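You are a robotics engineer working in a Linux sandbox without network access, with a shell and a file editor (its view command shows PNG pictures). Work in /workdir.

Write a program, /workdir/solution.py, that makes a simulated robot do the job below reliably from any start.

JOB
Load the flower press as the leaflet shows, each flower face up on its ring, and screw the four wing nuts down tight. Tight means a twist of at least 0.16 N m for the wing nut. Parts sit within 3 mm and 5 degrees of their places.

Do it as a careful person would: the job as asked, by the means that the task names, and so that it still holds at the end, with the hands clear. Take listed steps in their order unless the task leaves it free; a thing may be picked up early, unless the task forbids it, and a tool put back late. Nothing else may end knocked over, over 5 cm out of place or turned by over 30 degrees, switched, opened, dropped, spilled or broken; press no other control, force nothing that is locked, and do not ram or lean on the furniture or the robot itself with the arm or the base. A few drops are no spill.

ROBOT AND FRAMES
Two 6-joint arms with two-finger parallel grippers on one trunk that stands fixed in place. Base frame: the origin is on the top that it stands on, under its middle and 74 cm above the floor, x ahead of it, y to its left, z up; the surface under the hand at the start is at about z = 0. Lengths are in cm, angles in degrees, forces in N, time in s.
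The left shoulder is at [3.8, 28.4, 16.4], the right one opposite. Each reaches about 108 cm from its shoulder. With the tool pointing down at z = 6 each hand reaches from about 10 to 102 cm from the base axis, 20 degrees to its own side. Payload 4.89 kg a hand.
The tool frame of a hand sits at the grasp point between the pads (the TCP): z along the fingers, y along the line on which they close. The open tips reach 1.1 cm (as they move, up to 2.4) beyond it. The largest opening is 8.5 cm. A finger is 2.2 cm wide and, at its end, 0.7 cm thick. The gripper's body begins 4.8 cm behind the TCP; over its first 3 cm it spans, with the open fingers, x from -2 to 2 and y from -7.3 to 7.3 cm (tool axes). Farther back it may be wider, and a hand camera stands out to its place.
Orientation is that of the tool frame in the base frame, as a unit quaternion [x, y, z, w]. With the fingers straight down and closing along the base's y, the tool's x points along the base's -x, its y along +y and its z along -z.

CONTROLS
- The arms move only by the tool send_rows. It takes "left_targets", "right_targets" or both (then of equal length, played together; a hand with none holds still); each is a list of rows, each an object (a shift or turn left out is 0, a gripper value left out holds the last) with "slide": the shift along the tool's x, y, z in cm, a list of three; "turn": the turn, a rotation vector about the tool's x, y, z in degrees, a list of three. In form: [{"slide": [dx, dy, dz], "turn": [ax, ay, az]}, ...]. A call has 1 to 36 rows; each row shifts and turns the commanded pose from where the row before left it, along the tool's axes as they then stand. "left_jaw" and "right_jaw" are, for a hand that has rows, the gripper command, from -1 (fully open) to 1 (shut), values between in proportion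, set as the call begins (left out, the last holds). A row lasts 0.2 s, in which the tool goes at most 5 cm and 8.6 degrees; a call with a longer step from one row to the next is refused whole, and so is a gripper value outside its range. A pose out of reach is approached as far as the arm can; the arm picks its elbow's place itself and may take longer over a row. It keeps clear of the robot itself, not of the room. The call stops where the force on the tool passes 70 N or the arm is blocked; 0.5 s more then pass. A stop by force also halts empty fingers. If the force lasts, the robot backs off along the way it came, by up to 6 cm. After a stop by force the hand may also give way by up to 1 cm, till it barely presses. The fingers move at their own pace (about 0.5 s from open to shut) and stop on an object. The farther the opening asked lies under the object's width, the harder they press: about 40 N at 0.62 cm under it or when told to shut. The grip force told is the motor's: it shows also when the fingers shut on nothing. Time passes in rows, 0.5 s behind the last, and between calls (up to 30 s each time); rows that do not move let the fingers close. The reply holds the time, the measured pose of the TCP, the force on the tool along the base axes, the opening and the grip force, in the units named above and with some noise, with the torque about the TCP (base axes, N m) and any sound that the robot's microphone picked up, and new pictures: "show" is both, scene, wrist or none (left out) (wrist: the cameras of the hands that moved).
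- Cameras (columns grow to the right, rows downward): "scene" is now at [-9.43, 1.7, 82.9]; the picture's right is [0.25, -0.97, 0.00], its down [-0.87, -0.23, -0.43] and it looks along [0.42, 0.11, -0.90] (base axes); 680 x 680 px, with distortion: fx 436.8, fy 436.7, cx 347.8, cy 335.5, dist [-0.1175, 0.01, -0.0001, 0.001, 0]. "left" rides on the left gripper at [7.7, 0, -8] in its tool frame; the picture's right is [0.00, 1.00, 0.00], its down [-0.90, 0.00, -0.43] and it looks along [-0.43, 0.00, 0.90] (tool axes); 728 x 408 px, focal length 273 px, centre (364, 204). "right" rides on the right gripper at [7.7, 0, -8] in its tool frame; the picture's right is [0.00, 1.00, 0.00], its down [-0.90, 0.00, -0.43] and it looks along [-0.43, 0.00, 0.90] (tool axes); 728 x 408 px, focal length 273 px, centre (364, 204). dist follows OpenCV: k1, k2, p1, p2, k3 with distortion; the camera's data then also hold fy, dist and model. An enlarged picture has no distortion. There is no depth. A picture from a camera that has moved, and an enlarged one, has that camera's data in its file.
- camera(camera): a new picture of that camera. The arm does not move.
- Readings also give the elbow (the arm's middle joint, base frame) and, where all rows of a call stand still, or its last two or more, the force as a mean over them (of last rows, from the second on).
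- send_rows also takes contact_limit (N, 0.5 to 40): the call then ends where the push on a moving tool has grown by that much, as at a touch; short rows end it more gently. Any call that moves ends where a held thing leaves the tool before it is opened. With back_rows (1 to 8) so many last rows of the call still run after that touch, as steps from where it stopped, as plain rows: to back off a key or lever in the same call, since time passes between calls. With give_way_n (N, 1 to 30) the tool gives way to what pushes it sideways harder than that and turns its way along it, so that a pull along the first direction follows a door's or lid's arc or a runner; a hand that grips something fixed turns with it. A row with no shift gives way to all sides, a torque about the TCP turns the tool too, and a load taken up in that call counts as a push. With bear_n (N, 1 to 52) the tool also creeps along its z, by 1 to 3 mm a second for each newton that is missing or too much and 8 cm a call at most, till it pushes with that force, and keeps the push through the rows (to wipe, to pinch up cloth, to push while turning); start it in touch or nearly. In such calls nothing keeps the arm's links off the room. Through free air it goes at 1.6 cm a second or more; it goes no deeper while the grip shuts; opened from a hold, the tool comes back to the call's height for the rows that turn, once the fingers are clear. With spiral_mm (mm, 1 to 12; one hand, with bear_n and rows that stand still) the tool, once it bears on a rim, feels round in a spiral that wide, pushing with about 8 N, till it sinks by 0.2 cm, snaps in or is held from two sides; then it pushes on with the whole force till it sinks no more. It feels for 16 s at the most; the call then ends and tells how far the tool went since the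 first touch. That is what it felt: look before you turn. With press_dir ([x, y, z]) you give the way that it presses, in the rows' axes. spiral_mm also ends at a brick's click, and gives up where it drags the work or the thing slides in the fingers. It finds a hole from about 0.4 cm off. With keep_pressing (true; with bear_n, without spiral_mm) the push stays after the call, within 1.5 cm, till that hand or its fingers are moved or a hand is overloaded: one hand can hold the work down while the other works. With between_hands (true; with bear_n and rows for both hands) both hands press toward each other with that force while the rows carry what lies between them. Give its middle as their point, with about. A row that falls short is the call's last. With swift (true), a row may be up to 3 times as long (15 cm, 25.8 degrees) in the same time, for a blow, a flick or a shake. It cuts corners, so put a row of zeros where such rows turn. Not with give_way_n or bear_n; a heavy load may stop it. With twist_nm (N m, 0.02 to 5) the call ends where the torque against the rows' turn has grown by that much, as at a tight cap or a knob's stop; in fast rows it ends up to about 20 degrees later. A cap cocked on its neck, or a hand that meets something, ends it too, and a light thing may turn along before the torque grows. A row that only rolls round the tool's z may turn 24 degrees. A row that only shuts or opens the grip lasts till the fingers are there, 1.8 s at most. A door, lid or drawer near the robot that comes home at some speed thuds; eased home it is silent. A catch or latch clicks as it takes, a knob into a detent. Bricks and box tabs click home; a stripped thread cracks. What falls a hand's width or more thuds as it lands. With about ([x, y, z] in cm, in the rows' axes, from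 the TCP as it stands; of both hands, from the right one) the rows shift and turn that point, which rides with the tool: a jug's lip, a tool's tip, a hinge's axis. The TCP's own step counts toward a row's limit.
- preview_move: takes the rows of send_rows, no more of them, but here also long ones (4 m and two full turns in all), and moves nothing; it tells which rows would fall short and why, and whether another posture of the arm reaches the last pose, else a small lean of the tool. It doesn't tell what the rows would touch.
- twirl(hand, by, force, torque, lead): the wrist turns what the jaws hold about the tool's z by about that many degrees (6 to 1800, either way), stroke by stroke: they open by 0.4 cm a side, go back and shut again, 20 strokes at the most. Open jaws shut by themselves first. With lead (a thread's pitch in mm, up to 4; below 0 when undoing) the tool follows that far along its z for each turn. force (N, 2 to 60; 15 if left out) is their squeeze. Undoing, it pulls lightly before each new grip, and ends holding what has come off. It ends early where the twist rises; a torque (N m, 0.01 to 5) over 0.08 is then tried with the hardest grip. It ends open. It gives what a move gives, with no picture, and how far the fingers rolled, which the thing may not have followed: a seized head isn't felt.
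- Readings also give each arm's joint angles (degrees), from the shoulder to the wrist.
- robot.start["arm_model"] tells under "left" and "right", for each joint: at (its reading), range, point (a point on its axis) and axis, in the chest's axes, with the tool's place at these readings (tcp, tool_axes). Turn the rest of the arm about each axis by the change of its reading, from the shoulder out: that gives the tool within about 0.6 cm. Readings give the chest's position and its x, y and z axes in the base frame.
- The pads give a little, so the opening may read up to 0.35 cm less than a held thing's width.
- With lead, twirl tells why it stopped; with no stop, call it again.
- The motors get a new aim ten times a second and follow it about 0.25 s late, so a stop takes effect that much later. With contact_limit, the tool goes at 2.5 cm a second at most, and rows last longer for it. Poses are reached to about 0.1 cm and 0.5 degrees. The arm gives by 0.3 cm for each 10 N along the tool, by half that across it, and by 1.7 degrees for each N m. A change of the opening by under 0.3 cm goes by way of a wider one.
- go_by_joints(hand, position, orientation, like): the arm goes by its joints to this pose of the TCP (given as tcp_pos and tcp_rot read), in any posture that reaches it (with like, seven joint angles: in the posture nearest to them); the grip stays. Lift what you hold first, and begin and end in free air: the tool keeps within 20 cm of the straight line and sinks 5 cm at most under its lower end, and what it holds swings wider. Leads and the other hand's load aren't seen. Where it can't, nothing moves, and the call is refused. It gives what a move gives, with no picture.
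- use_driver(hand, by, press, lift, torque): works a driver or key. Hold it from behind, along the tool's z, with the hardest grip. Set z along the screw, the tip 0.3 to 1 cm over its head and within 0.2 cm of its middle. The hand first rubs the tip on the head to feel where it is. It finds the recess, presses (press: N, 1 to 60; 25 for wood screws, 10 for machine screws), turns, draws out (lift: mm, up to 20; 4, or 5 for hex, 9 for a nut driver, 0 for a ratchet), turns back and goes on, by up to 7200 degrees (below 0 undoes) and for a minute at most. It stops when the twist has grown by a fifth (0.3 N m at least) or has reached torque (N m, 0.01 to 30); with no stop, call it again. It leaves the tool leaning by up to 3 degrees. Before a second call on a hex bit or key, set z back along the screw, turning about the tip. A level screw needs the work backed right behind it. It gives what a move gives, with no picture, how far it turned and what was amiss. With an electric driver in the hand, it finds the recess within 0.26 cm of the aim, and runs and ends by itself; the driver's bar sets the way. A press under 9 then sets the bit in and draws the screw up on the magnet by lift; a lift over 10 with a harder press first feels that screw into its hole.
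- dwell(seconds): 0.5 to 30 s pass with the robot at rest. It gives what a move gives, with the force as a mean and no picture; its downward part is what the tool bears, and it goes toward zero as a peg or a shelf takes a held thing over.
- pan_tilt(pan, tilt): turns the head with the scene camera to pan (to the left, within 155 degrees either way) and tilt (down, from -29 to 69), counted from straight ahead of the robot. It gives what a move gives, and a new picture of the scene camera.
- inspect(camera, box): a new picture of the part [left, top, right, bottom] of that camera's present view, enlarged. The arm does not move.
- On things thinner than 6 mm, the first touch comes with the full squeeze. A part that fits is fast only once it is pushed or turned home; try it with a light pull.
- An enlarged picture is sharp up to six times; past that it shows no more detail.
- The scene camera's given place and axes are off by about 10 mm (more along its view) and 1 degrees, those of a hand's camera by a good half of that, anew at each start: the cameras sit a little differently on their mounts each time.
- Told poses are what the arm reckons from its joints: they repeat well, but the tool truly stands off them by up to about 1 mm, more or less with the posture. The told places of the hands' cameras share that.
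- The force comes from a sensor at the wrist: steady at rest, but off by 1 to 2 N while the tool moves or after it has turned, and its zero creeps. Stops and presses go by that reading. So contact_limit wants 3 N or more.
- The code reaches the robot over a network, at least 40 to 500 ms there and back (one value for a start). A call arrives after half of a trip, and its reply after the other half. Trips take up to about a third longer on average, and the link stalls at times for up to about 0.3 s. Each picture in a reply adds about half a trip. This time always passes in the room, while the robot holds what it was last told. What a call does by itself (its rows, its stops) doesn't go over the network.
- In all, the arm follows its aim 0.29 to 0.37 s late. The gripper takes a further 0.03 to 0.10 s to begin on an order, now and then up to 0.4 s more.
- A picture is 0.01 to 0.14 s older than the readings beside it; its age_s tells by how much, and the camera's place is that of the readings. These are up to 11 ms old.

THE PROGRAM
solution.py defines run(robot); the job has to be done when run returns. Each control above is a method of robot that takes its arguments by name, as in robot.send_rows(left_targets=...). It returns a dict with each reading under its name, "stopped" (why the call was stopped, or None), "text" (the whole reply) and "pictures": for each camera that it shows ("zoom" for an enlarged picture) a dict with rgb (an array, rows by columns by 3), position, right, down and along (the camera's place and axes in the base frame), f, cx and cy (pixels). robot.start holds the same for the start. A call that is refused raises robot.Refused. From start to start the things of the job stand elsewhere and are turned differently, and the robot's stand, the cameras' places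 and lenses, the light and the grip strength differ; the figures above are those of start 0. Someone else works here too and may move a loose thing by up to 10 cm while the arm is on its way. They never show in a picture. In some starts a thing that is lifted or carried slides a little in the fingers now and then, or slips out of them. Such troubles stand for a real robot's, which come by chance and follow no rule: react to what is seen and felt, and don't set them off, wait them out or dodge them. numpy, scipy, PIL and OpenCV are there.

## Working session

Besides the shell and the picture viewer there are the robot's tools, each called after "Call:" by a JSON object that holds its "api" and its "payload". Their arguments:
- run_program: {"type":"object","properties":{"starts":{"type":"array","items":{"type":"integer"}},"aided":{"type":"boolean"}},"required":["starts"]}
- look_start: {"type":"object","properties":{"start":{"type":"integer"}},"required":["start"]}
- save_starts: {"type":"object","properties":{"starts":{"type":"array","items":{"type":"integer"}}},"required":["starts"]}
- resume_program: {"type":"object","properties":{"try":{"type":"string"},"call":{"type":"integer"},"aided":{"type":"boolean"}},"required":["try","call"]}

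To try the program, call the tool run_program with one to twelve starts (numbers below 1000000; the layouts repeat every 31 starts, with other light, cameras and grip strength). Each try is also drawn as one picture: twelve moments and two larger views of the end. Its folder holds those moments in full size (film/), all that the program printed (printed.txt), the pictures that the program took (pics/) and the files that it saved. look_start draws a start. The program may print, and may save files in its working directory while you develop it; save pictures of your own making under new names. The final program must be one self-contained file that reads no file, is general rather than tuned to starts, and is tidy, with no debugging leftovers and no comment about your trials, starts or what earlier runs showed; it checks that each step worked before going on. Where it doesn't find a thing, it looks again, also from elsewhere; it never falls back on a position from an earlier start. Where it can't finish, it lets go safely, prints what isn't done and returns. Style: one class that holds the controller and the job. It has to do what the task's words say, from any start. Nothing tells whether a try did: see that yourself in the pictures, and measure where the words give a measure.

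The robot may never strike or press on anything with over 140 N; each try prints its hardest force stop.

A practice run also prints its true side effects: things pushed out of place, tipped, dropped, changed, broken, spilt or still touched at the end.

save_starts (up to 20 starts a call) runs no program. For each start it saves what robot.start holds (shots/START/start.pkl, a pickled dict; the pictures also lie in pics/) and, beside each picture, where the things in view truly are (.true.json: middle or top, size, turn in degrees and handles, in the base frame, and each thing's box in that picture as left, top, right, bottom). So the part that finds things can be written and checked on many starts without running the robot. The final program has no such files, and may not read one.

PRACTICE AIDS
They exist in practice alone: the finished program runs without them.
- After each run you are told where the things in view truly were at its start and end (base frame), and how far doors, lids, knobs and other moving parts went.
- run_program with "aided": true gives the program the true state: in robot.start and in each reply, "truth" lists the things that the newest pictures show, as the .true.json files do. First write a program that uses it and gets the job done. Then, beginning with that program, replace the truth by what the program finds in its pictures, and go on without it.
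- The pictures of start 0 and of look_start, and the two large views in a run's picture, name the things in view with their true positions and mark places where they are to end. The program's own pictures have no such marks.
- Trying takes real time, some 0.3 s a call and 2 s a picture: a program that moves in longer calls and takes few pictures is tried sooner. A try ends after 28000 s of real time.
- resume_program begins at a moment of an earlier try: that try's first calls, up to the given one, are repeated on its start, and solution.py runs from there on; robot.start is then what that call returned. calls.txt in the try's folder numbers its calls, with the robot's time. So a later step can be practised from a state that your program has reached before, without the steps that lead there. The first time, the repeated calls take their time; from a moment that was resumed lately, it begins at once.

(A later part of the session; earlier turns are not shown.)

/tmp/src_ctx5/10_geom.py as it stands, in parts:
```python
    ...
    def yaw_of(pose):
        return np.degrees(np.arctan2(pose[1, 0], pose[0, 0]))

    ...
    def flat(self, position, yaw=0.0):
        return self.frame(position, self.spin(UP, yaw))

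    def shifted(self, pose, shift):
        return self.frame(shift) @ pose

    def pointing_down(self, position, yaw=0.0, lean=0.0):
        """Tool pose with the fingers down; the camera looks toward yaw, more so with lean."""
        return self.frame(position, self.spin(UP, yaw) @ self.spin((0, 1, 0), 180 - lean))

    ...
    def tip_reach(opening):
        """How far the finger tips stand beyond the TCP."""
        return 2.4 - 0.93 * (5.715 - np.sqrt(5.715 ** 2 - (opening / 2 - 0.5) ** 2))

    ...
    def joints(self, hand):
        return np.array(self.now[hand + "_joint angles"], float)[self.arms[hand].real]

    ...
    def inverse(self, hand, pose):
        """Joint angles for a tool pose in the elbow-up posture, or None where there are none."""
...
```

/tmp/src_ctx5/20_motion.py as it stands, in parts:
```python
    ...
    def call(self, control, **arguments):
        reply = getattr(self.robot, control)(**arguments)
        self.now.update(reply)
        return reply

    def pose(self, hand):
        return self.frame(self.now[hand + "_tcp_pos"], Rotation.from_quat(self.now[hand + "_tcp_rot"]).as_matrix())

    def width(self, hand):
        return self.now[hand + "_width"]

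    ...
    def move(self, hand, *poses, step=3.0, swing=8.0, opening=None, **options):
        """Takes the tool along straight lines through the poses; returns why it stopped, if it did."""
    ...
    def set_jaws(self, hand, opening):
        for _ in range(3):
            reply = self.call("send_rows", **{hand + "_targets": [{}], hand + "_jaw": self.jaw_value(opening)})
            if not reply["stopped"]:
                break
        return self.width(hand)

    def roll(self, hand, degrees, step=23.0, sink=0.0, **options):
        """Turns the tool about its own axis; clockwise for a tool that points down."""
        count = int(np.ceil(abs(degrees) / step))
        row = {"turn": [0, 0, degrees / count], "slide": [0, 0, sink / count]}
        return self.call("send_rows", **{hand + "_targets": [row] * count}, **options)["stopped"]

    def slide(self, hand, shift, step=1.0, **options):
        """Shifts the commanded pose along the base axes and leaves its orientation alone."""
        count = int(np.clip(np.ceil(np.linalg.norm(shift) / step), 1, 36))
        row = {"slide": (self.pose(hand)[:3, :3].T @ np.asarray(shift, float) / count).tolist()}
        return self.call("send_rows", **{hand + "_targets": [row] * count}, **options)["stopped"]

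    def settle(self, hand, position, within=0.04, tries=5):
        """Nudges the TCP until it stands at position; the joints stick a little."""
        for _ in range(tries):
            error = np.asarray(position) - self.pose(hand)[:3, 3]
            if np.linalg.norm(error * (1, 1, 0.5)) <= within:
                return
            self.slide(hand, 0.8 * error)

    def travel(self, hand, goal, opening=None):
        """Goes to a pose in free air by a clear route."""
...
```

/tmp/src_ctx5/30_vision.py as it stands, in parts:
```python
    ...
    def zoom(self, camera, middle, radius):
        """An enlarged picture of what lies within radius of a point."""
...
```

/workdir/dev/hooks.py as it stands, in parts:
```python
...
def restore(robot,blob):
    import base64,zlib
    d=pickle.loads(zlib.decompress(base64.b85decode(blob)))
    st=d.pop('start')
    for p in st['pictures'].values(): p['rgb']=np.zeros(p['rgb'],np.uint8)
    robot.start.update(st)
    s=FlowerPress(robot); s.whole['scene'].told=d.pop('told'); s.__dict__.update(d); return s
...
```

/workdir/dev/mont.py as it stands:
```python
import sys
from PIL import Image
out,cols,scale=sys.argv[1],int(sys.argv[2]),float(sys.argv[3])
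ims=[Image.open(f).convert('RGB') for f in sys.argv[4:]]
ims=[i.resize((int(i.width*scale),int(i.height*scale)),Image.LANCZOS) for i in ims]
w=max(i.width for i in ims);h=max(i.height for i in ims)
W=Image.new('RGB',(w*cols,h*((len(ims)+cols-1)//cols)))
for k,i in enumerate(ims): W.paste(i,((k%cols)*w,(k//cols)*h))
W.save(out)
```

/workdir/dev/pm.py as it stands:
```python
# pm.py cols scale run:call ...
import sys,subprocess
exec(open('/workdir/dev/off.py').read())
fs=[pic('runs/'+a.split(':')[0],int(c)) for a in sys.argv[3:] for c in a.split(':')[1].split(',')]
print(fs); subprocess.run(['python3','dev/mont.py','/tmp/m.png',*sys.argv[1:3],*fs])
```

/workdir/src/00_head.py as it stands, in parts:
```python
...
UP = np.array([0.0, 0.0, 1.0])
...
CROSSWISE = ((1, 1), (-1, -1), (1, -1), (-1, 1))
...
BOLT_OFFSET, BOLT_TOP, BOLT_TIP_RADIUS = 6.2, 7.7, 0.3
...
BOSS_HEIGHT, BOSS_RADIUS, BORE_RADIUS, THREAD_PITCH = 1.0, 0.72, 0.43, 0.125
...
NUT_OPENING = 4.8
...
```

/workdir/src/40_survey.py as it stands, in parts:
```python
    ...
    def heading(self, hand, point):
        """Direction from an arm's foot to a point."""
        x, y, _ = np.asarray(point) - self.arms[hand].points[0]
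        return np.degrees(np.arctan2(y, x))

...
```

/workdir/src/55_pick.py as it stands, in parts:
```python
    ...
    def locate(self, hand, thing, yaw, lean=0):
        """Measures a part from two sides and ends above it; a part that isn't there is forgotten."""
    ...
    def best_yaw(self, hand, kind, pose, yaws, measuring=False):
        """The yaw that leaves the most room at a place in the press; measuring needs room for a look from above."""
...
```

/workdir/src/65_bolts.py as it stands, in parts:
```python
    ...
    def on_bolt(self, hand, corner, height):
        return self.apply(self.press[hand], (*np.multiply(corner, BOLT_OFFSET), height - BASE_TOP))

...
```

```bash
cd /workdir; cat src/65_bolts.py src/80_job.py dev/hooks.py dev/mk.sh dev/res.py dev/full.py dev/off.py dev/bench.py
```

```text
    # ---------------------------------------------------- washers and nuts

    def on_bolt(self, hand, corner, height):
        return self.apply(self.press[hand], (*np.multiply(corner, BOLT_OFFSET), height - BASE_TOP))

    def thread_on(self, hand, corner, depth):
        """Measures a bolt's tip and slips the held washer or nut over it, at least 0.4 cm and at most depth."""
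        kind, grip = self.held.kind, GRIPS[self.held.kind]
        tip = self.on_bolt(hand, corner, BOLT_TOP)
        place = self.flat(tip + grip.face * UP)
        yaw = self.best_yaw(hand, kind, self.shifted(place, 3 * UP), self.heading(hand, tip) + np.arange(0, 360, 45), True)
        self.travel(hand, self.lookouts(kind, place, yaw)[0])
        seen, share = self.find_flat_ring(self.zoom(hand, tip, 1.2), self.flat(tip), 0, BOLT_TIP_RADIUS, 0.35)
        self.debug("tip", share, seen[:3, 3] - tip)
        tip = seen[:3, 3] if share > 0.35 else tip
        self.move(hand, self.shifted(self.grip_pose(kind, place, yaw), 2 * UP))
        for offset in ((0, 0, 0), (0, 0, 0), (0.12, 0, 0), (-0.12, 0, 0), (0, 0.12, 0), (0, -0.12, 0)):
            self.require(self.still_held(hand), f"the {kind} has slipped out")
            touching = BOLT_TOP + grip.face + self.held.pose[2, 3]
            self.hold_over(hand, tip + offset, touching + 0.45)
            self.slide(hand, -(depth + 0.45) * UP, step=0.12, contact_limit=4)
            reached = touching - self.pose(hand)[2, 3]
            self.debug("threaded", kind, reached)
            if reached > 0.4:
                self.release(hand, grip.width + 0.8)
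                self.slide(hand, 4 * UP, step=2)
                return
            self.held.pose[2, 3] -= reached
            self.slide(hand, 1.0 * UP)
        raise RuntimeError(f"the {kind} does not go over its bolt")

    def bare_bolts(self):
        """Looks at the top board and gives the bolts that have no washer round them."""
        view = self.view_of_stack()
        places = {corner: self.on_bolt(self.busy, corner, self.level + WASHER_THICK) for corner in CROSSWISE}
        charts = {corner: self.chart(view, self.flat(place), 0.9, 0.05) for corner, place in places.items()}
        self.debug("bolts", [(chart.wood | chart.brown | chart.yellow).mean().round(2) for chart in charts.values()])
        self.note_strays(view, "washer", places.values(), 1.2)
        return [corner for corner, chart in charts.items() if (chart.wood | chart.brown | chart.yellow).mean() > 0.35]

    def lay_washer(self, corner):
        hand = self.pick("washer")
        below = max(self.tip_reach(GRIPS["washer"].width) - self.held.pose[2, 3] - WASHER_THICK, 0)
        self.thread_on(hand, corner, BOLT_TOP - self.level - below - 0.2)

    def bolts_without_nuts(self):
        """Looks at the top board and gives the bolts that have no nut on them."""
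        view = self.view_of_stack()
        self.forget(*self.known("fitted nut"))
        places = {corner: self.on_bolt(self.busy, corner, BOLT_TOP) for corner in CROSSWISE}
        bare = []
        for corner, place in places.items():
            chart = self.chart(view, self.flat(place), 0.8, 0.05)
            self.debug("brass", chart.yellow.mean())
            if chart.yellow.mean() > 0.25:
                self.note("fitted nut", self.flat(place))
            else:
                bare.append(corner)
        self.note_strays(view, "nut", places.values(), 1.5)
        return bare

    def lay_nut(self, corner):
        self.thread_on(self.pick("nut"), corner, 1.0)

    def stroke_start(self, hand, nut):
        """A tool pose on a nut's wing tips from which the wrist can make half a turn and more."""
        def room(yaw):
            poses = [self.grip_pose("nut", nut.pose, yaw - turn) for turn in range(-10, 231, 20)]
            return self.clearance(hand, poses, NUT_OPENING, (self.stack, self.bolts, *self.known("fitted nut")))
        yaw = max((yaw for _, yaw in self.grips(nut)), key=room)
        return self.grip_pose("nut", nut.pose, yaw), yaw

    def twist(self, hand):
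        """The twist on the tool at rest, against a clockwise turn."""
        return self.call("dwell", seconds=0.5)[hand + "_torque"][2]

    def screw_down(self, corner):
        """Runs a nut down by half turns, then draws it tight in small steps."""
        hand, firmly = self.busy, GRIPS["nut"].width - 0.7
        nut = SimpleNamespace(kind="nut", pose=self.flat(self.on_bolt(hand, corner, BOLT_TOP + 0.2)))
        yaws = self.heading(hand, nut.pose[:3, 3]) + np.arange(0, 360, 45)
        self.locate(hand, nut, self.best_yaw(hand, "nut", self.shifted(nut.pose, 3 * UP), yaws, True))
        start, yaw = self.stroke_start(hand, nut)
        self.travel(hand, self.shifted(start, 3.5 * UP), NUT_OPENING)
        self.require(not self.move(hand, start, step=0.5, contact_limit=5), "the way to a nut's wings is blocked")
        self.settle(hand, start[:3, 3], 0.04, 4)
        height, seated = start[2, 3], start[2, 3] - nut.pose[2, 3] + self.level + WASHER_THICK + BOSS_HEIGHT
        while True:
            self.require(height > seated - 0.35, "a nut turns without getting tight")
            slack = self.now[hand + "_torque"][2]
            self.require(self.set_jaws(hand, firmly) > firmly + 0.5, "the fingers miss a nut's wing tips")
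            near = height < seated + 0.15
            stopped = self.roll(hand, 180, 6 if near else 23, THREAD_PITCH / 2, twist_nm=0.17 if near else 0.22)
            self.debug("stroke", height - seated, self.width(hand), self.now[hand + "_finger_force"], self.now[hand + "_torque"][2] - slack, self.now[hand + "_wrist_force"], (stopped or "")[:50])
            if stopped and self.draw_tight(hand, slack):
                break
            turned = self.wrap(yaw + 180 - self.yaw_of(self.pose(hand)) - 170) + 170
            height -= THREAD_PITCH * turned / 360
            self.set_jaws(hand, NUT_OPENING)
            self.roll(hand, -180, sink=self.pose(hand)[2, 3] - height)
            self.require(abs(turned - 180) < 20, "a nut binds on its thread")
        self.require(height < seated + 0.25, "a nut is stuck above its washer")
        self.slide(hand, 4 * UP, step=2)

    def draw_tight(self, hand, slack):
        """Turns the gripped nut on until the twist is reached, and lets go; False if the twist doesn't rise."""
        twists = []
        while len(twists) < 20 and max(twists, default=0) < slack + AIMED_TWIST:
            self.roll(hand, 2.0)
            twists.append(self.twist(hand))
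        self.set_jaws(hand, NUT_OPENING)
        free = self.twist(hand)
        self.debug("tight", np.round(twists, 2), slack, free)
        return max(twists) - max(slack, free) >= LEAST_TWIST

    # ----------------------------------------------------------------- job

    def let_go(self):
        """Puts back what is held, opens the fingers and draws the working hand clear."""
        hand, held = self.busy, self.held
        away = [self.nudged(self.pose(hand), (0, 0, -4, 0, 0, 0))]
        if self.still_held(hand):
            try:
                self.travel(hand, held.back[0])
                self.move(hand, held.back[1], step=0.4, contact_limit=5)
                away = held.away
            except (RuntimeError, self.robot.Refused):
                self.slide(hand, -self.pose(hand)[2, 3] * UP, step=0.5, contact_limit=5)
                away = [self.nudged(self.pose(hand), (0, 0, -4, 0, 0, 0))]
        self.release(hand, held.opening if held else self.width(hand) + 0.8)
        self.move(hand, *away, step=1.3, swing=4)
        self.slide(hand, max(0, 16 - self.pose(hand)[2, 3]) * UP, step=2)

    def recover(self):
        """After a setback: frees the hand and looks at what now lies below it."""
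        self.let_go()
        if self.busy in self.press and self.look_down(self.busy, self.pose(self.busy)[:3, 3] * (1, 1, 0), 34):
            self.take_stock(self.look(self.busy))

    def attempt(self, step, *arguments):
        for _ in range(TRIES - 1):
            try:
                return step(*arguments)
            except (RuntimeError, self.robot.Refused) as trouble:
                print(f"Trying again: {trouble}")
                self.debug("SETBACK", trouble)
                self.recover()
        return step(*arguments)

    def fill(self, empty_places, put):
        """Puts parts in until a look shows none of their places empty."""
        def put_next():
            empty = empty_places()
            if empty:
                put(empty[0])
            return not empty

        self.require(any(self.attempt(put_next) for _ in range(4 + TRIES)), "the parts do not stay in their places")

    def work(self):
        pad = partial(self.attempt, self.lay_pad)
        steps = [
            ("finding the press and its parts", partial(self.attempt, self.get_ready)),
            ("the first pad", pad),
            ("the daisies", partial(self.fill, partial(self.bare_rings, "daisy", CORNERS), partial(self.lay_flower, "daisy"))),
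            ("the second pad", pad),
            ("the gerbera", partial(self.fill, partial(self.bare_rings, "gerbera", [(0, 0)]), partial(self.lay_flower, "gerbera"))),
            ("the third pad", pad),
            ("the top board", partial(self.attempt, self.lay_board)),
            ("the washers", partial(self.fill, self.bare_bolts, self.lay_washer)),
            ("putting on the wing nuts", partial(self.fill, self.bolts_without_nuts, self.lay_nut)),
            *[(f"tightening wing nut {number}", partial(self.attempt, self.screw_down, corner))
              for number, corner in enumerate(CROSSWISE, 1)],
        ]
        steps = steps[getattr(self, "skip", 0):]
        try:
            while steps:
                steps[0][1]()
                self.skip = getattr(self, "skip", 0) + 1; checkpoint(self, f"s{self.skip}")
                steps.pop(0)
            print("The press is loaded and its four wing nuts are tight.")
        except (RuntimeError, LookupError, self.robot.Refused) as trouble:
            print(f"Stopped: {trouble}. Not done: {', '.join(name for name, _ in steps)}.")
            self.let_go()
        for hand in (self.busy, OTHER[self.busy]):
            with suppress(RuntimeError, self.robot.Refused):
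                self.park(hand)


def run(robot):
    FlowerPress(robot).work()

import pickle, os
np.set_printoptions(precision=2,suppress=True,linewidth=200)
def _debug(s,*a):
    print(f"[{s.now['t']:.0f}s #{getattr(s,'ncalls',0)}]",*[round(float(x),3) if isinstance(x,(float,np.floating)) else x for x in a],file=open('log.txt','a'))
FlowerPress.debug=_debug
_call=FlowerPress.call
def _counted(s,control,**k):
    s.ncalls=getattr(s,'ncalls',0)+1
    r=_call(s,control,**k)
    keys=set(r)-{'text','pictures'}
    extra=[l for l in r['text'].splitlines() if l.split(':')[0] not in keys or l.split(':')[0] not in _START]
    print(f"#{s.ncalls} {control}",{a:(b if not a.endswith('targets') else len(b)) for a,b in k.items()},*[f"{h[0]}={r.get(h+'_tcp_pos')} j={r.get(h+'_joint angles')} w={r.get(h+'_width')} F={r.get(h+'_wrist_force')}" for h in ('left','right') if h+'_targets' in k],' | '.join(extra)[:600],file=open('text.txt','a'))
    return r
_START={'t','chest position','chest axes','head pan, tilt'}|{h+'_'+x for h in ('left','right') for x in ('tcp_pos','tcp_rot','wrist_force','torque','width','finger_force','joint angles','elbow')}
FlowerPress.call=_counted
STATE=('things','press','stack','bolts','corrections','gains','mounts','load','ncalls')
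def checkpoint(s,name):
    d={k:v for k,v in s.__dict__.items() if k not in ('robot','now','arms','models','finders','whole')}
    d['told']=s.whole['scene'].told
    d['start']={'arm_model':s.robot.start['arm_model'],'pictures':{c:{**p,'rgb':p['rgb'].shape} for c,p in s.robot.start['pictures'].items()}}
    pickle.dump(d,open(f'ck_{name}_{s.ncalls}.pkl','wb')); s.debug('checkpoint',name)
def restore(robot,blob):
    import base64,zlib
    d=pickle.loads(zlib.decompress(base64.b85decode(blob)))
    st=d.pop('start')
    for p in st['pictures'].values(): p['rgb']=np.zeros(p['rgb'],np.uint8)
    robot.start.update(st)
    s=FlowerPress(robot); s.whole['scene'].told=d.pop('told'); s.__dict__.update(d); return s
def show(s,h,tag=''):
    t=s.now
    s.debug(tag, h, t[h+'_tcp_pos'], 'F', t[h+'_wrist_force'], 'T', t[h+'_torque'], 'w', t[h+'_width'], t[h+'_finger_force'], t.get('stopped') or '')
def truth(rep,name):
    return [(t['centre'],t['yaw'],t['tilt']) for t in rep.get('truth',[]) if t['name']==name and abs(t['centre'][0]-31)<12] or ''
def bevelfix(s):
    for h in s.arms: s.corrections[h]=np.linalg.inv(s.mounts[h])@s.frame((0,0,0.13))@s.mounts[h]@s.corrections[h]
    T=s.whole['scene'].told; s.corrections['scene']=np.linalg.inv(T)@s.frame((0,0,-0.13))@T@s.corrections['scene']
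#!/bin/bash
# mk.sh experiment.py [checkpoint.pkl]
cat /workdir/src/[0-8]*.py /workdir/dev/hooks.py "$1" > /workdir/solution.py
if [ -n "$2" ]; then python3 - "$2" >> /workdir/solution.py <<'P'
import sys,pickle,base64,zlib
d=pickle.load(open(sys.argv[1],'rb'))
for p in d['start']['pictures'].values(): p['rgb']=getattr(p['rgb'],'shape',p['rgb'])
print('BLOB=%r'%base64.b85encode(zlib.compress(pickle.dumps(d))).decode())
P
fi
python3 -m py_compile /workdir/solution.py
def run(robot):
    restore(robot,BLOB).work()

import glob,json,pickle,numpy as np
src=''.join(open(f).read() for f in sorted(glob.glob('/workdir/src/[0-8]*.py')))
exec(compile(src,'sol','exec'))
class Fake:
    class Refused(Exception): pass
    def __init__(s,n): s.start=pickle.load(open(f'/workdir/shots/{n}/start.pkl','rb'))
def things(n):
    T={}
    for c in ['scene','left','right']:
        for t in json.load(open(f'/workdir/shots/{n}/pics/000_{c}.true.json'))['things']: T[(t['name'],tuple(t['centre']))]=t
    return list(T.values())
from PIL import Image
def load(path):
    j=json.load(open(path[:-4]+'.json')); j['rgb']=np.array(Image.open(path).convert('RGB')); return j
def replay(run):
    """FlowerPress on a finished run's start pictures."""
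    n=int(run.rstrip('/').split('start')[-1]); f=Fake(n if n<16 else 0)
    f.start['pictures']={c:load(f'{run}/pics/000_{c}.png') for c in('scene','left','right')}
    return FlowerPress(f)
np.set_printoptions(precision=2,suppress=True,linewidth=200)
FlowerPress.debug=lambda s,*a: print(*[round(float(x),3) if isinstance(x,(float,np.floating)) else x for x in a])
def from_ck(path):
    d=pickle.load(open(path,'rb')); f=Fake(0); st=d.pop('start'); [p.update(rgb=np.zeros(p['rgb'],np.uint8)) for p in st['pictures'].values() if isinstance(p['rgb'],tuple)]; f.start.update(st); s=FlowerPress(f); s.whole['scene'].told=d.pop('told',None); s.__dict__.update(d); return s

def put(s,h,pose,w=8.5):
    j=s.inverse(h,pose); a=np.zeros(7); a[s.arms[h].real]=j
    s.now[h+'_joint angles']=a; s.now[h+'_tcp_pos']=pose[:3,3]; s.now[h+'_tcp_rot']=Rotation.from_matrix(pose[:3,:3]).as_quat(); s.now[h+'_width']=w
def parked(s):
    for h in s.arms:
        put(s,h,s.parking(h))
def pic(run,call):
    calls=[int(l.split()[0][1:]) for l in open(f'{run}/text.txt') if l.split()[1] in('inspect','camera','pan_tilt')]
    fs=sorted((f for f in glob.glob(f'{run}/pics/*.png') if '/000_' not in f),key=lambda f:int(f.split('/')[-1].split('_')[0]))
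    assert len(fs)==len(calls),(len(fs),len(calls))
    return fs[max(i for i,c in enumerate(calls) if c<=call)]
def pic(run,call):
    calls=[int(l.split()[0][1:]) for l in open(f'{run}/text.txt') if l.split()[1] in('inspect','camera','pan_tilt')]
    fs=sorted((f for f in glob.glob(f'{run}/pics/*.png') if '/000_' not in f),key=lambda f:int(f.split('/')[-1].split('_')[0]))
    fs=fs[len(fs)-len(calls):]
    return fs[max(i for i,c in enumerate(calls) if c<=call)]
exec(open('/workdir/dev/off.py').read())
KIND={'blotter pad':'pad','daisy head':'daisy','gerbera head':'gerbera','press top board':'board','washer':'washer','wing nut':'nut'}
def scene(n):
    s=FlowerPress(Fake(n)); view=s.whole['scene']
    b=s.find_bases(view)
    base=s.on_level(b[0],BASE_TOP,view) if b else None
    if base is None:
        return None
    base=s.flat(base[:3,3],s.wrap(s.yaw_of(base),90))
    s.stack,s.bolts=s.note('stack',base),s.note('bolts',base)
    s.press={'left':base,'right':base,'scene':base}
    for p in s.find_pots(view): s.note('pot',p)
    for p in s.find_leaflets(view):
        s.note('leaflet',p); s.note('wall',s.flat(s.apply(p,(LEAFLET_LENGTH,0,0))))
    for t in things(n):
        k=KIND.get(t['name'])
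        if k:
            z={'pad':3.2,'daisy':2.3,'gerbera':2.3,'board':3.7,'washer':2.0}.get(k) or t['foot_top_z'][0]+1
            s.note(k,s.flat((*t['centre'][:2],z),t['yaw']))
            if k=='washer': s.rail=0
    parked(s)
    s.in_reach=lambda h,p:True
    def travel(h,g,o=None): put(s,h,g)
    s.travel=travel
    return s
def why(self,hand,poses,opening,ignore):
    other=OTHER[hand]; posture=self.inverse(other,self.parking(other))
    others=np.vstack(self.spheres(other,posture,8.5))
    feet=np.array([(*arm.points[0][:2], z, 6.5) for arm in self.arms.values() for z in range(1, 18, 4)])
    mast = np.vstack([np.linspace((0, 0, 10, 2.2), (-14, 0, 80, 2.2), 24), (0, 0, 1, 5.5), (0, 0, 9, 5), (-7, 0, 10, 3)])
    mast[:, :3] = self.apply(self.flat(ORIGIN, self.now["head pan, tilt"][0]), mast[:, :3])
    names=[t.kind for t in self.things if not any(t is o for o in ignore) for _ in BOXES[t.kind]]+['table']
    into,halves=self.boxes(ignore); best=(99,'')
    for i,pose in enumerate(poses):
        j=self.inverse(hand,pose)
        if j is None: return (-99,f'ik@{i}')
        upper,arm,tool=self.spheres(hand,j,opening); moving=np.vstack([arm,tool])
        c=[(self.sphere_gap(np.vstack([upper,moving]),others)-1.5,'other'),(self.sphere_gap(np.vstack([upper,moving]),mast)-1.5,'mast'),(self.sphere_gap(arm[-12:],np.vstack([feet,upper]))-.5,'wrist-self'),(self.sphere_gap(tool,np.vstack([feet,upper]))-1.8,'tool-self')]
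        out=np.abs(moving[:, :3] @ into[:, :3, :3].transpose(0, 2, 1) + into[:, None, :3, 3]) - halves[:, None]
        d=np.linalg.norm(np.maximum(out, 0), axis=2) + np.minimum(out.max(axis=2), 0)-moving[:,3]
        b,k=np.unravel_index(d.argmin(),d.shape); c.append((d.min(),f'{names[b]}/{k-len(arm)}'))
        m=min(c); best=min(best,(round(float(m[0]),1),m[1]+f'@{i}/{len(poses)}'))
    return best
```

```bash
cd /workdir; tail -50 runs/047_start6/log.txt | cut -c1-220; cat runs/047_start6/printed.txt | tail -20
```

```text
[670s #534] brass 0.0
[670s #535] pick nut right [ 51.52 -42.31   1.  ] nut 354.799 0 4.277 0
[676s #538] sight nut 0.901 [ 51.63 -42.45   1.  ] 67.15
[678s #541] sight nut 0.998 [ 51.6  -42.45   1.  ] 63.815
[678s #541] locate nut [ 51.63 -42.45   0.94] miss 0.001
[687s #546] gripped right [51.63, -42.47, 3.17] F [-0.7, -0.2, -0.6] T [0.03, -0.09, 0.0] w 3.84 11.7 
[688s #548] in hand nut 1.279 [-0.04 -0.02  0.   -0.    0.    0.  ]
[693s #552] tip 0.865 [0.   0.03 0.  ]
[695s #554] in hand nut 1.216 [0.03 0.08 0.   0.   0.   0.  ]
[704s #560] threaded nut 0.681
[709s #566] brass 0.619
[709s #566] brass 0.553
[709s #566] brass 0.551
[709s #566] brass 0.0
[709s #567] pick nut right [ 33.4  -42.13   1.  ] nut 442.578 0 4.277 0
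[714s #570] sight nut 1.031 [ 33.43 -42.35   1.  ] 177.106
[716s #573] sight nut 1.077 [ 33.43 -42.38   1.  ] 175.18
[716s #573] locate nut [ 33.43 -42.35   0.95] miss 0.007
[723s #577] gripped right [33.43, -42.36, 3.12] F [0.8, 0.0, 0.1] T [-0.03, 0.1, -0.02] w 3.84 11.8 
[724s #579] in hand nut 1.261 [ 0.03  0.    0.   -0.    0.    0.  ]
[730s #583] tip 0.94 [0.   0.02 0.  ]
[732s #585] in hand nut 1.146 [-0.07  0.05  0.   -0.   -0.   -0.  ]
[740s #591] threaded nut 0.68
[745s #597] brass 0.624
[745s #597] brass 0.553
[745s #597] brass 0.57
[745s #597] brass 0.565
[745s #597] checkpoint s9
[748s #601] sight nut 0.954 [36.67  9.19  7.9 ] -136.077
[750s #604] sight nut 1.014 [36.68  9.23  7.9 ] -135.188
[750s #604] locate nut [36.67  9.19  7.97] miss 0.014
[764s #613] stroke 0.672 3.84 19.7 -0.15 [0.8, 6.2, -0.7] 
[772s #617] stroke 0.61 3.84 19.4 -0.18 [0.0, 5.9, -1.1] 
[781s #621] stroke 0.547 3.84 19.8 -0.18 [1.0, 6.7, -0.3] 
[789s #625] stroke 0.485 3.84 19.3 -0.18 [1.5, 5.9, 1.8] 
[798s #629] stroke 0.422 3.84 19.2 -0.17 [1.2, 6.0, 2.1] 
[806s #633] stroke 0.36 3.84 19.7 -0.17 [0.0, 6.2, -0.4] 
[814s #637] stroke 0.297 3.84 19.8 -0.17 [2.2, 6.5, -0.3] 
[823s #641] stroke 0.235 3.84 20.0 -0.17 [0.5, 5.8, -0.5] 
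[831s #645] stroke 0.172 3.84 19.2 -0.18 [0.7, 5.8, 2.5] 
[844s #649] stroke 0.11 3.84 19.7 -0.18 [0.1, 6.3, -0.7] 
[856s #653] stroke 0.047 3.84 19.1 -0.18 [1.7, 5.8, -1.0] 
[869s #657] stroke -0.016 3.81 18.9 -0.11 [2.8, 5.3, -1.0] 
[877s #661] stroke -0.078 3.16 0.1 -0.01 [0.1, 0.6, 0.3] stopped in row 8 (right hand): the held thing left
[923s #703] tight [-0.01 -0.02 -0.03 -0.03 -0.03 -0.03 -0.04 -0.04 -0.05 -0.04 -0.04 -0.04 -0.04 -0.05 -0.05 -0.04 -0.05 -0.06 -0.05 -0.07] 0.01 -0.05
[926s #705] SETBACK a nut binds on its thread
[930s #708] SETBACK the right hand has no room at the place for a nut
[934s #711] SETBACK the right hand has no room at the place for a nut
[938s #714] SETBACK the right hand has no room at the place for a nut
[943s #717] SETBACK the right hand has no room at the place for a nut
Trying again: a nut binds on its thread
Trying again: the right hand has no room at the place for a nut
Trying again: the right hand has no room at the place for a nut
Trying again: the right hand has no room at the place for a nut
Trying again: the right hand has no room at the place for a nut
Stopped: the right hand has no room at the place for a nut. Not done: tightening wing nut 1, tightening wing nut 2, tightening wing nut 3, tightening wing nut 4.
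```

```bash
cd /workdir; tail -70 runs/047_start2/log.txt | cut -c1-220; ls runs/047_start6/pics | tail -12; ls runs/047_start6
```

```text
[642s #541] brass 0.0
[642s #541] brass 0.0
[642s #542] pick nut right [ 46.28 -20.05   1.  ] nut 404.396 0 3.467 0
[646s #545] sight nut 0.994 [ 46.32 -20.25   1.  ] 146.493
[648s #548] sight nut 0.969 [ 46.31 -20.26   1.  ] 149.142
[648s #548] locate nut [ 46.32 -20.25   0.97] miss 0.001
[655s #552] gripped right [46.36, -20.31, 3.14] F [-0.1, 0.1, 0.0] T [0.0, 0.0, 0.01] w 3.84 21.6 
[656s #554] in hand nut 1.241 [-0.06  0.    0.   -0.    0.    0.  ]
[660s #558] tip 0.876 [-0.02  0.01  0.  ]
[662s #560] in hand nut 1.202 [-0.02 -0.01  0.   -0.    0.   -0.  ]
[668s #564] threaded nut 0.648
[672s #570] brass 0.58
[672s #570] brass 0.496
[672s #570] brass 0.538
[672s #570] brass 0.0
[672s #571] pick nut right [ 37.97 -35.77   1.  ] nut 98.707 0 4.277 0
[677s #574] sight nut 1.024 [ 38.23 -37.14   1.  ] 148.268
[679s #577] sight nut 1.01 [ 38.26 -37.14   1.  ] 143.458
[679s #577] locate nut [ 38.23 -37.14   0.99] miss 0.024
[687s #581] gripped right [38.29, -37.22, 3.19] F [-0.6, -0.5, 0.2] T [0.09, -0.07, -0.01] w 3.84 21.2 
[688s #583] in hand nut 1.21 [-0.12  0.02 -0.   -0.   -0.    0.  ]
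[694s #587] tip 0.926 [-0.03  0.    0.  ]
[696s #589] in hand nut 1.097 [-0.03 -0.06  0.    0.    0.    0.  ]
[701s #592] threaded nut 0.655
[706s #598] brass 0.579
[706s #598] brass 0.554
[706s #598] brass 0.546
[706s #598] brass 0.56
[706s #598] checkpoint s9
[708s #602] sight nut 0.92 [36.72 19.21  7.9 ] 51.992
[710s #605] sight nut 1.015 [36.74 19.25  7.9 ] 56.154
[710s #605] locate nut [36.72 19.21  7.97] miss 0.001
[720s #610] stroke 0.673 3.84 35.1 0.0 [-4.9, -4.2, 4.1] 
[728s #614] stroke 0.611 3.84 34.5 0.01 [-7.5, -6.1, 4.3] 
[735s #618] stroke 0.548 3.84 34.7 0.02 [-8.0, -5.5, 5.2] 
[743s #622] stroke 0.486 3.84 35.2 0.0 [-4.4, -4.5, 4.2] 
[750s #626] stroke 0.423 3.84 35.3 0.0 [-7.1, -6.2, 4.0] 
[758s #630] stroke 0.361 3.84 34.7 0.01 [-4.3, -4.7, 4.9] 
[766s #634] stroke 0.298 3.84 34.6 0.0 [-8.2, -5.6, 4.4] 
[773s #638] stroke 0.236 3.84 34.5 0.0 [-4.4, -4.3, 4.8] 
[780s #642] stroke 0.173 3.84 34.9 0.01 [-7.4, -6.1, 3.9] 
[793s #646] stroke 0.111 3.8 35.0 -0.02 [-4.2, -3.5, 1.6] 
[807s #650] stroke 0.048 3.84 34.4 -0.03 [-4.2, -3.6, 1.4] 
[819s #654] stroke -0.014 3.84 35.2 -0.26 [-4.8, -3.5, 3.8] stopped in row 29 (right hand): the torque grew by
[830s #664] tight [0.2  0.22 0.25 0.28] 0.01 -0.03
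[831s #665] checkpoint s10
[835s #669] sight nut 0.955 [24.31  6.8   7.9 ] 158.85
[837s #672] sight nut 1.051 [24.35  6.83  7.9 ] 159.329
[837s #672] locate nut [24.31  6.8   7.99] miss 0.024
[853s #681] stroke 0.69 3.84 34.6 0.02 [-4.1, 2.7, 0.6] 
[857s #683] SETBACK a nut binds on its thread
[866s #694] sight nut 0.944 [24.32  6.81  7.9 ] 148.485
[867s #697] sight nut 0.996 [24.38  6.87  7.9 ] 147.824
[867s #697] locate nut [24.32  6.81  8.05] miss 0.033
[867s #697] SETBACK the right hand has no clear way to [24.  7. 14.]
[876s #708] sight nut 0.954 [24.33  6.8   7.9 ] 148.049
[878s #711] sight nut 1.035 [24.38  6.87  7.9 ] 147.91
[878s #711] locate nut [24.33  6.8   8.06] miss 0.02
[878s #711] SETBACK the right hand has no clear way to [24.  7. 14.]
[887s #722] sight nut 0.871 [24.34  6.8   7.9 ] 148.125
[889s #725] sight nut 1.011 [24.35  6.86  7.9 ] 148.06
[889s #725] locate nut [24.34  6.8   8.01] miss 0.014
[889s #725] SETBACK the right hand has no clear way to [24.  7. 14.]
[898s #736] sight nut 0.901 [24.34  6.84  7.9 ] 148.877
[900s #739] sight nut 1.026 [24.34  6.85  7.9 ] 147.508
[900s #739] locate nut [24.34  6.84  7.92] miss 0.001
[900s #739] SETBACK the right hand has no clear way to [24.  7. 14.]
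[908s #750] sight nut 0.908 [24.33  6.82  7.9 ] 149.164
[910s #753] sight nut 1.043 [24.34  6.86  7.9 ] 148.457
[910s #753] locate nut [24.32  6.82  7.98] miss 0.004
628_zoom.json
628_zoom.png
632_zoom.json
632_zoom.png
634_zoom.json
634_zoom.png
646_zoom.json
646_zoom.png
650_zoom.json
650_zoom.png
653_zoom.json
653_zoom.png
calls.txt
ck_s1_100.pkl
ck_s2_120.pkl
ck_s3_242.pkl
ck_s4_262.pkl
ck_s5_296.pkl
ck_s6_316.pkl
ck_s7_340.pkl
ck_s8_467.pkl
ck_s9_597.pkl
film
film.png
log.txt
pics
printed.txt
solution.py
text.txt
```

```bash
cd /workdir; python3 dev/pm.py 2 1.0 047_start6:601,604 047_start2:602,605; grep -n "^#6[01][0-9] " runs/047_start2/text.txt | cut -c1-330
```

```text
['runs/047_start6/pics/650_zoom.png', 'runs/047_start6/pics/653_zoom.png', 'runs/047_start2/pics/650_zoom.png', 'runs/047_start2/pics/653_zoom.png']
600:#600 preview_move {'right_targets': 7} r=None j=None w=None F=None every row is in reach
601:#601 send_rows {'right_targets': 5, 'right_jaw': -0.18823529411764706} r=[40.19, 26.09, 19.59] j=[53.1, 38.1, 0.0, 60.8, 99.0, 89.8, -10.1] w=4.99 F=[-0.5, 0.3, 0.3] right joints allow a turn about the tool's z of: [180.0, -160.0]
602:#602 inspect {'camera': 'right', 'box': [209, 0, 499, 163]} 2.50 times; it has an f, cx and cy of its own
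603:#603 preview_move {'right_targets': 6} r=None j=None w=None F=None every row is in reach
604:#604 send_rows {'right_targets': 4, 'right_jaw': -0.18823529411764706} r=[36.72, 19.22, 14.69] j=[52.1, 29.3, 0.0, 82.5, 111.8, 90.1, -11.2] w=4.99 F=[-0.1, -0.3, 0.6] right joints allow a turn about the tool's z of: [180.0, -160.0]
605:#605 inspect {'camera': 'right', 'box': [216, 129, 495, 285]} 2.61 times; it has an f, cx and cy of its own
606:#606 preview_move {'right_targets': 14} r=None j=None w=None F=None every row is in reach
607:#607 send_rows {'right_targets': 12, 'right_jaw': -0.12941176470588234} r=[36.73, 19.21, 13.69] j=[52.1, 29.8, 0.0, 83.4, 113.2, 90.1, -89.8] w=4.81 F=[1.0, 0.7, -0.9] right joints allow a turn about the tool's z of: [260.0, -80.0]
608:#608 send_rows {'right_targets': 7, 'contact_limit': 5} r=[36.75, 19.22, 10.18] j=[52.1, 31.8, 0.0, 85.7, 117.6, 90.1, -89.7] w=4.81 F=[-0.1, 1.1, 0.3] right joints allow a turn about the tool's z of: [260.0, -80.0]
609:#609 send_rows {'right_targets': 1, 'right_jaw': 0.2588235294117647} r=[36.74, 19.19, 10.21] j=[52.1, 31.8, 0.0, 85.7, 117.5, 90.1, -89.7] w=3.84 F=[-0.1, 0.3, 0.3] left_mean force: [-1.46, 0.74, 0.04] | right_mean force: [-0.31, -0.01, 0.78] | right joints allow a turn about the tool's z of: [260.0, -80.0]
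610:#610 send_rows {'right_targets': 8, 'twist_nm': 0.22} r=[36.72, 19.21, 10.15] j=[52.0, 31.8, 0.0, 85.8, 117.5, 89.7, 89.8] w=3.84 F=[-4.9, -4.2, 4.1] right joints allow a turn about the tool's z of: [80.0, -260.0]
611:#611 send_rows {'right_targets': 1, 'right_jaw': -0.12941176470588234} r=[36.72, 19.21, 10.14] j=[52.0, 31.8, 0.0, 85.8, 117.5, 89.7, 89.8] w=4.81 F=[-4.5, -4.3, 4.1] left_mean force: [-1.78, 0.59, 0.22] | right_mean force: [-4.58, -4.2, 4.01] | right joints allow a turn about the tool's z of: [80.0, -260.0]
612:#612 send_rows {'right_targets': 8} r=[36.78, 19.21, 10.09] j=[52.0, 32.0, 0.0, 85.4, 117.1, 89.9, -90.0] w=4.81 F=[0.1, 0.2, -0.3] right joints allow a turn about the tool's z of: [260.0, -80.0]
613:#613 send_rows {'right_targets': 1, 'right_jaw': 0.2588235294117647} r=[36.76, 19.17, 10.13] j=[52.0, 31.9, 0.0, 85.6, 117.2, 89.9, -89.8] w=3.84 F=[0.5, -0.3, 0.4] left_mean force: [-1.62, 0.51, -0.11] | right_mean force: [-0.17, -1.11, 0.35] | right joints allow a turn about the tool's z of: [260.0, -80.0]
614:#614 send_rows {'right_targets': 8, 'twist_nm': 0.22} r=[36.68, 19.22, 10.07] j=[52.0, 31.8, 0.0, 85.9, 117.8, 89.7, 90.0] w=3.84 F=[-7.5, -6.1, 4.3] right joints allow a turn about the tool's z of: [80.0, -260.0]
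615:#615 send_rows {'right_targets': 1, 'right_jaw': -0.12941176470588234} r=[36.79, 19.25, 10.05] j=[51.9, 31.9, 0.0, 85.8, 117.8, 89.7, 90.0] w=4.81 F=[-4.8, -4.1, 4.6] left_mean force: [-1.4, 0.85, -0.08] | right_mean force: [-5.09, -4.31, 4.55] | right joints allow a turn about the tool's z of: [80.0, -260.0]
616:#616 send_rows {'right_targets': 8} r=[36.78, 19.24, 10.02] j=[52.0, 31.9, 0.0, 85.9, 118.0, 89.9, -90.3] w=4.81 F=[0.4, 0.3, -0.2] right joints allow a turn about the tool's z of: [260.0, -80.0]
617:#617 send_rows {'right_targets': 1, 'right_jaw': 0.2588235294117647} r=[36.73, 19.17, 10.04] j=[52.0, 31.8, 0.0, 86.0, 117.9, 90.0, -90.1] w=3.84 F=[0.1, -0.2, 0.6] left_mean force: [-1.64, 1.17, -0.66] | right_mean force: [-0.37, -0.95, 0.37] | right joints allow a turn about the tool's z of: [260.0, -80.0]
618:#618 send_rows {'right_targets': 8, 'twist_nm': 0.22} r=[36.7, 19.21, 9.95] j=[52.0, 32.0, 0.0, 85.8, 117.6, 89.8, 90.0] w=3.84 F=[-8.0, -5.5, 5.2] right joints allow a turn about the tool's z of: [80.0, -260.0]
619:#619 send_rows {'right_targets': 1, 'right_jaw': -0.12941176470588234} r=[36.7, 19.21, 9.94] j=[52.0, 32.0, 0.0, 85.8, 117.6, 89.8, 90.1] w=4.81 F=[-4.9, -4.4, 4.2] left_mean force: [-1.74, 0.87, -0.68] | right_mean force: [-5.79, -4.64, 4.32] | right joints allow a turn about the tool's z of: [80.0, -260.0]
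```

View /tmp/m.png

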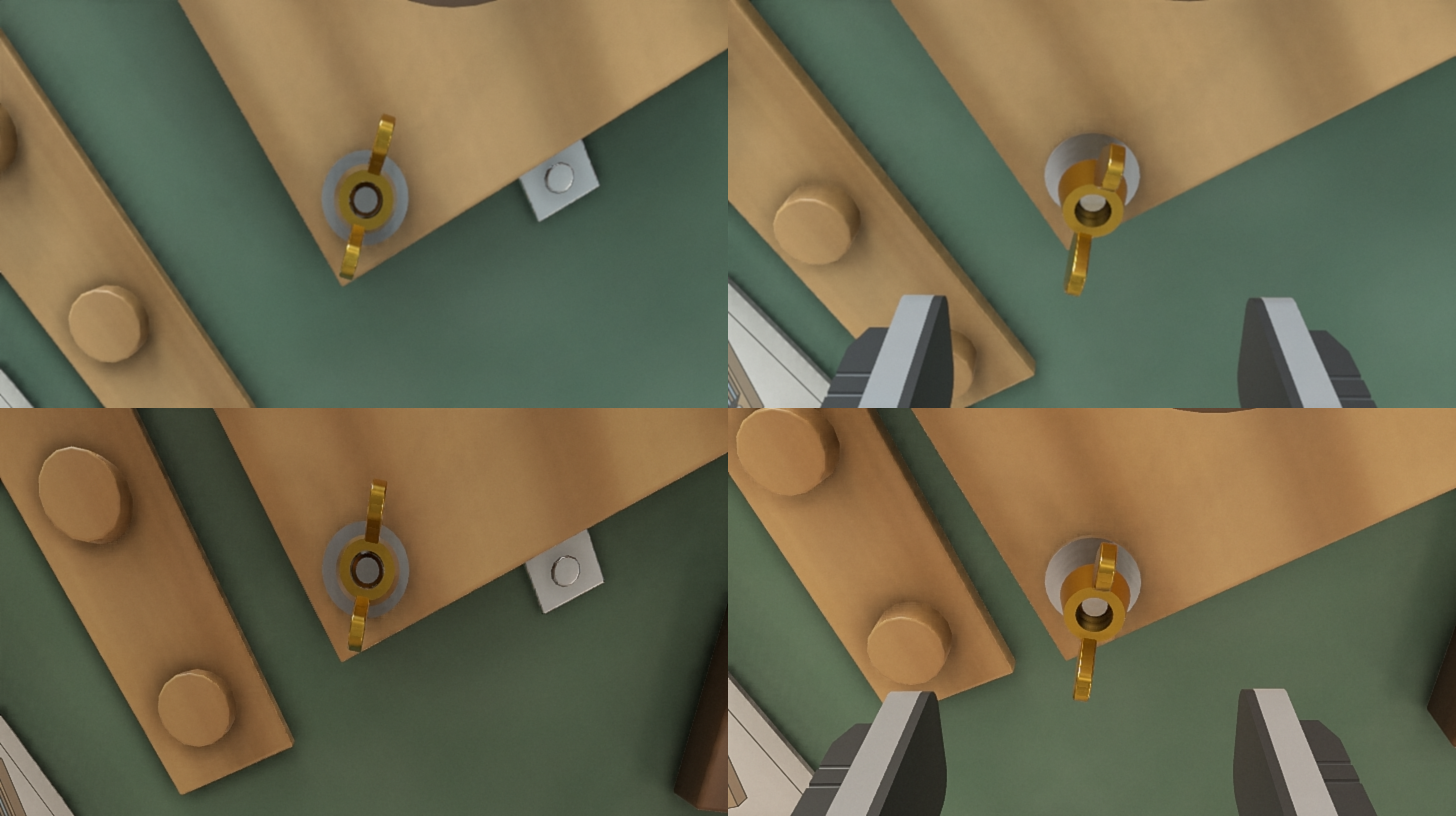

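```bash
cd /workdir; cat > dev/e19.py <<'E'
def run(robot):
    s=restore(robot,BLOB); hand=s.busy
    def T(): return s.now[hand+'_torque'][2]
    def D():
        r=s.call('dwell',seconds=0.5); return r[hand+'_torque'][2]
    for corner,W in ((CROSSWISE[0],2.0),(CROSSWISE[1],2.3)):
        nut = SimpleNamespace(kind="nut", pose=s.flat(s.on_bolt(hand, corner, BOLT_TOP + 0.2)))
        yaws = s.heading(hand, nut.pose[:3, 3]) + np.arange(0, 360, 45)
        s.locate(hand, nut, s.best_yaw(hand, "nut", s.shifted(nut.pose, 3 * UP), yaws, True))
        poses=[s.pointing_down(nut.pose[:3,3]+UP*(s.tip_reach(W)-0.2), s.yaw_of(nut.pose)+h) for h in (0,180)]
        js=[s.inverse(hand,p) for p in poses]
        start=min((abs(j[5]+40),i) for i,j in enumerate(js) if j is not None)[1]; start=poses[start]
        s.travel(hand, s.shifted(start, 3.5 * UP), W)
        s.set_jaws(hand,W)
        s.debug('down',s.move(hand, start, step=0.5, contact_limit=5)); s.settle(hand, start[:3, 3], 0.04, 4)
        s.zoom(hand,nut.pose[:3,3],3)
        turn=100-s.joints(hand)[5]
        for k in range(16):
            t0=T(); d0=D()
            st=s.roll(hand,turn,8,THREAD_PITCH/2,twist_nm=0.15)
            t1=T(); F=s.now[hand+'_wrist_force']; w=s.width(hand); ff=s.now[hand+'_finger_force']; d1=D()
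            if k in(0,5) or st: s.zoom(hand,nut.pose[:3,3],3)
            s.debug('stroke',k,'j6',s.joints(hand)[5],'z',s.pose(hand)[2,3],'T',t0,d0,t1,d1,'F',F,s.now[hand+'_wrist_force'],w,ff,(st or '')[:70])
            if st:
                tw=[]
                while len(tw)<20 and max(tw,default=0)<d0+0.3:
                    s.roll(hand,2.0); a=T(); tw.append(D()); s.debug('  step',s.joints(hand)[5],a,tw[-1],s.width(hand),s.now[hand+'_finger_force'])
                s.zoom(hand,nut.pose[:3,3],3)
                s.set_jaws(hand,NUT_OPENING); s.debug('free',T(),D())
                break
            s.set_jaws(hand,NUT_OPENING); s.debug('   open',T(),D(),s.now[hand+'_wrist_force'])
            s.roll(hand,-200); s.set_jaws(hand,W); turn=200
        s.slide(hand,4*UP,step=2)
E
dev/mk.sh dev/e19.py runs/047_start6/ck_s9_597.pkl
```

```text
(no output)
```

Call:
{"api": "resume_program", "payload": {"try": "047_start6", "call": 597}}

```text
start 6: the program ran to its end; ended at 1159 s after 236 calls; force stops 0; side effects: none; picture: runs/048_start6/film.png
truly, at the start (base frame, cm): blotter pad middle [17.1, 21.0, 2.9], turned -98.0 degrees; blotter pad middle [22.1, 45.5, 2.9], turned -96.0 degrees; blotter pad middle [43.6, 34.2, 2.9], turned -63.0 degrees; daisy head middle [46.9, 15.3, 2.3], turned -90.0 degrees; daisy head middle [46.9, 8.1, 2.3], turned -90.0 degrees; daisy head middle [46.9, 0.9, 2.3], turned -90.0 degrees; daisy head middle [46.9, -6.3, 2.3], turned -90.0 degrees; gerbera head middle [46.9, -14.3, 2.3], turned -90.0 degrees; press top board middle [21.7, -15.2, 4.6], turned -86.0 degrees; washer middle [21.1, -31.3, 1.9], turned -89.0 degrees; washer middle [26.1, -31.3, 1.9], turned -89.0 degrees; washer middle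 [31.1, -31.2, 1.9], turned -89.0 degrees; washer middle [36.1, -31.1, 1.9], turned -89.0 degrees; wing nut middle [47.7, -22.7, 1.0], turned 89.0 degrees; wing nut middle [43.2, -32.1, 1.0], turned 103.0 degrees; wing nut middle [51.6, -42.4, 1.0], turned 68.0 degrees
truly, at the end (base frame, cm): blotter pad middle [30.7, 3.0, 2.1], turned -90.0 degrees; blotter pad middle [30.5, 3.0, 3.3], turned -90.0 degrees; daisy head middle [27.6, 6.0, 2.7], turned -103.0 degrees; daisy head middle [27.7, 0.1, 2.7], turned 166.0 degrees; daisy head middle [33.5, 6.0, 2.7], turned -166.0 degrees; daisy head middle [33.4, 0.2, 2.7], turned -76.0 degrees; gerbera head middle [30.5, 2.9, 3.9], turned -75.0 degrees; press top board middle [30.5, 2.9, 7.0], turned -90.0 degrees; washer middle [24.4, 9.2, 6.2], turned -150.0 degrees; washer middle [36.7, -3.2, 6.2], turned -146.0 degrees; washer middle [24.3, -3.3, 6.2], turned -25.0 degrees; washer middle [36.7, 9.2, 6.2], turned -31.0 degrees; wing nut middle [36.7, 9.2, 7.3], turned 43.0 degrees; wing nut middle [24.3, -3.2, 7.3], turned 156.0 degrees; wing nut middle [36.7, -3.2, 8.1], turned 142.0 degrees; wing nut middle [24.3, 9.2, 8.1], turned 158.0 degrees
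```

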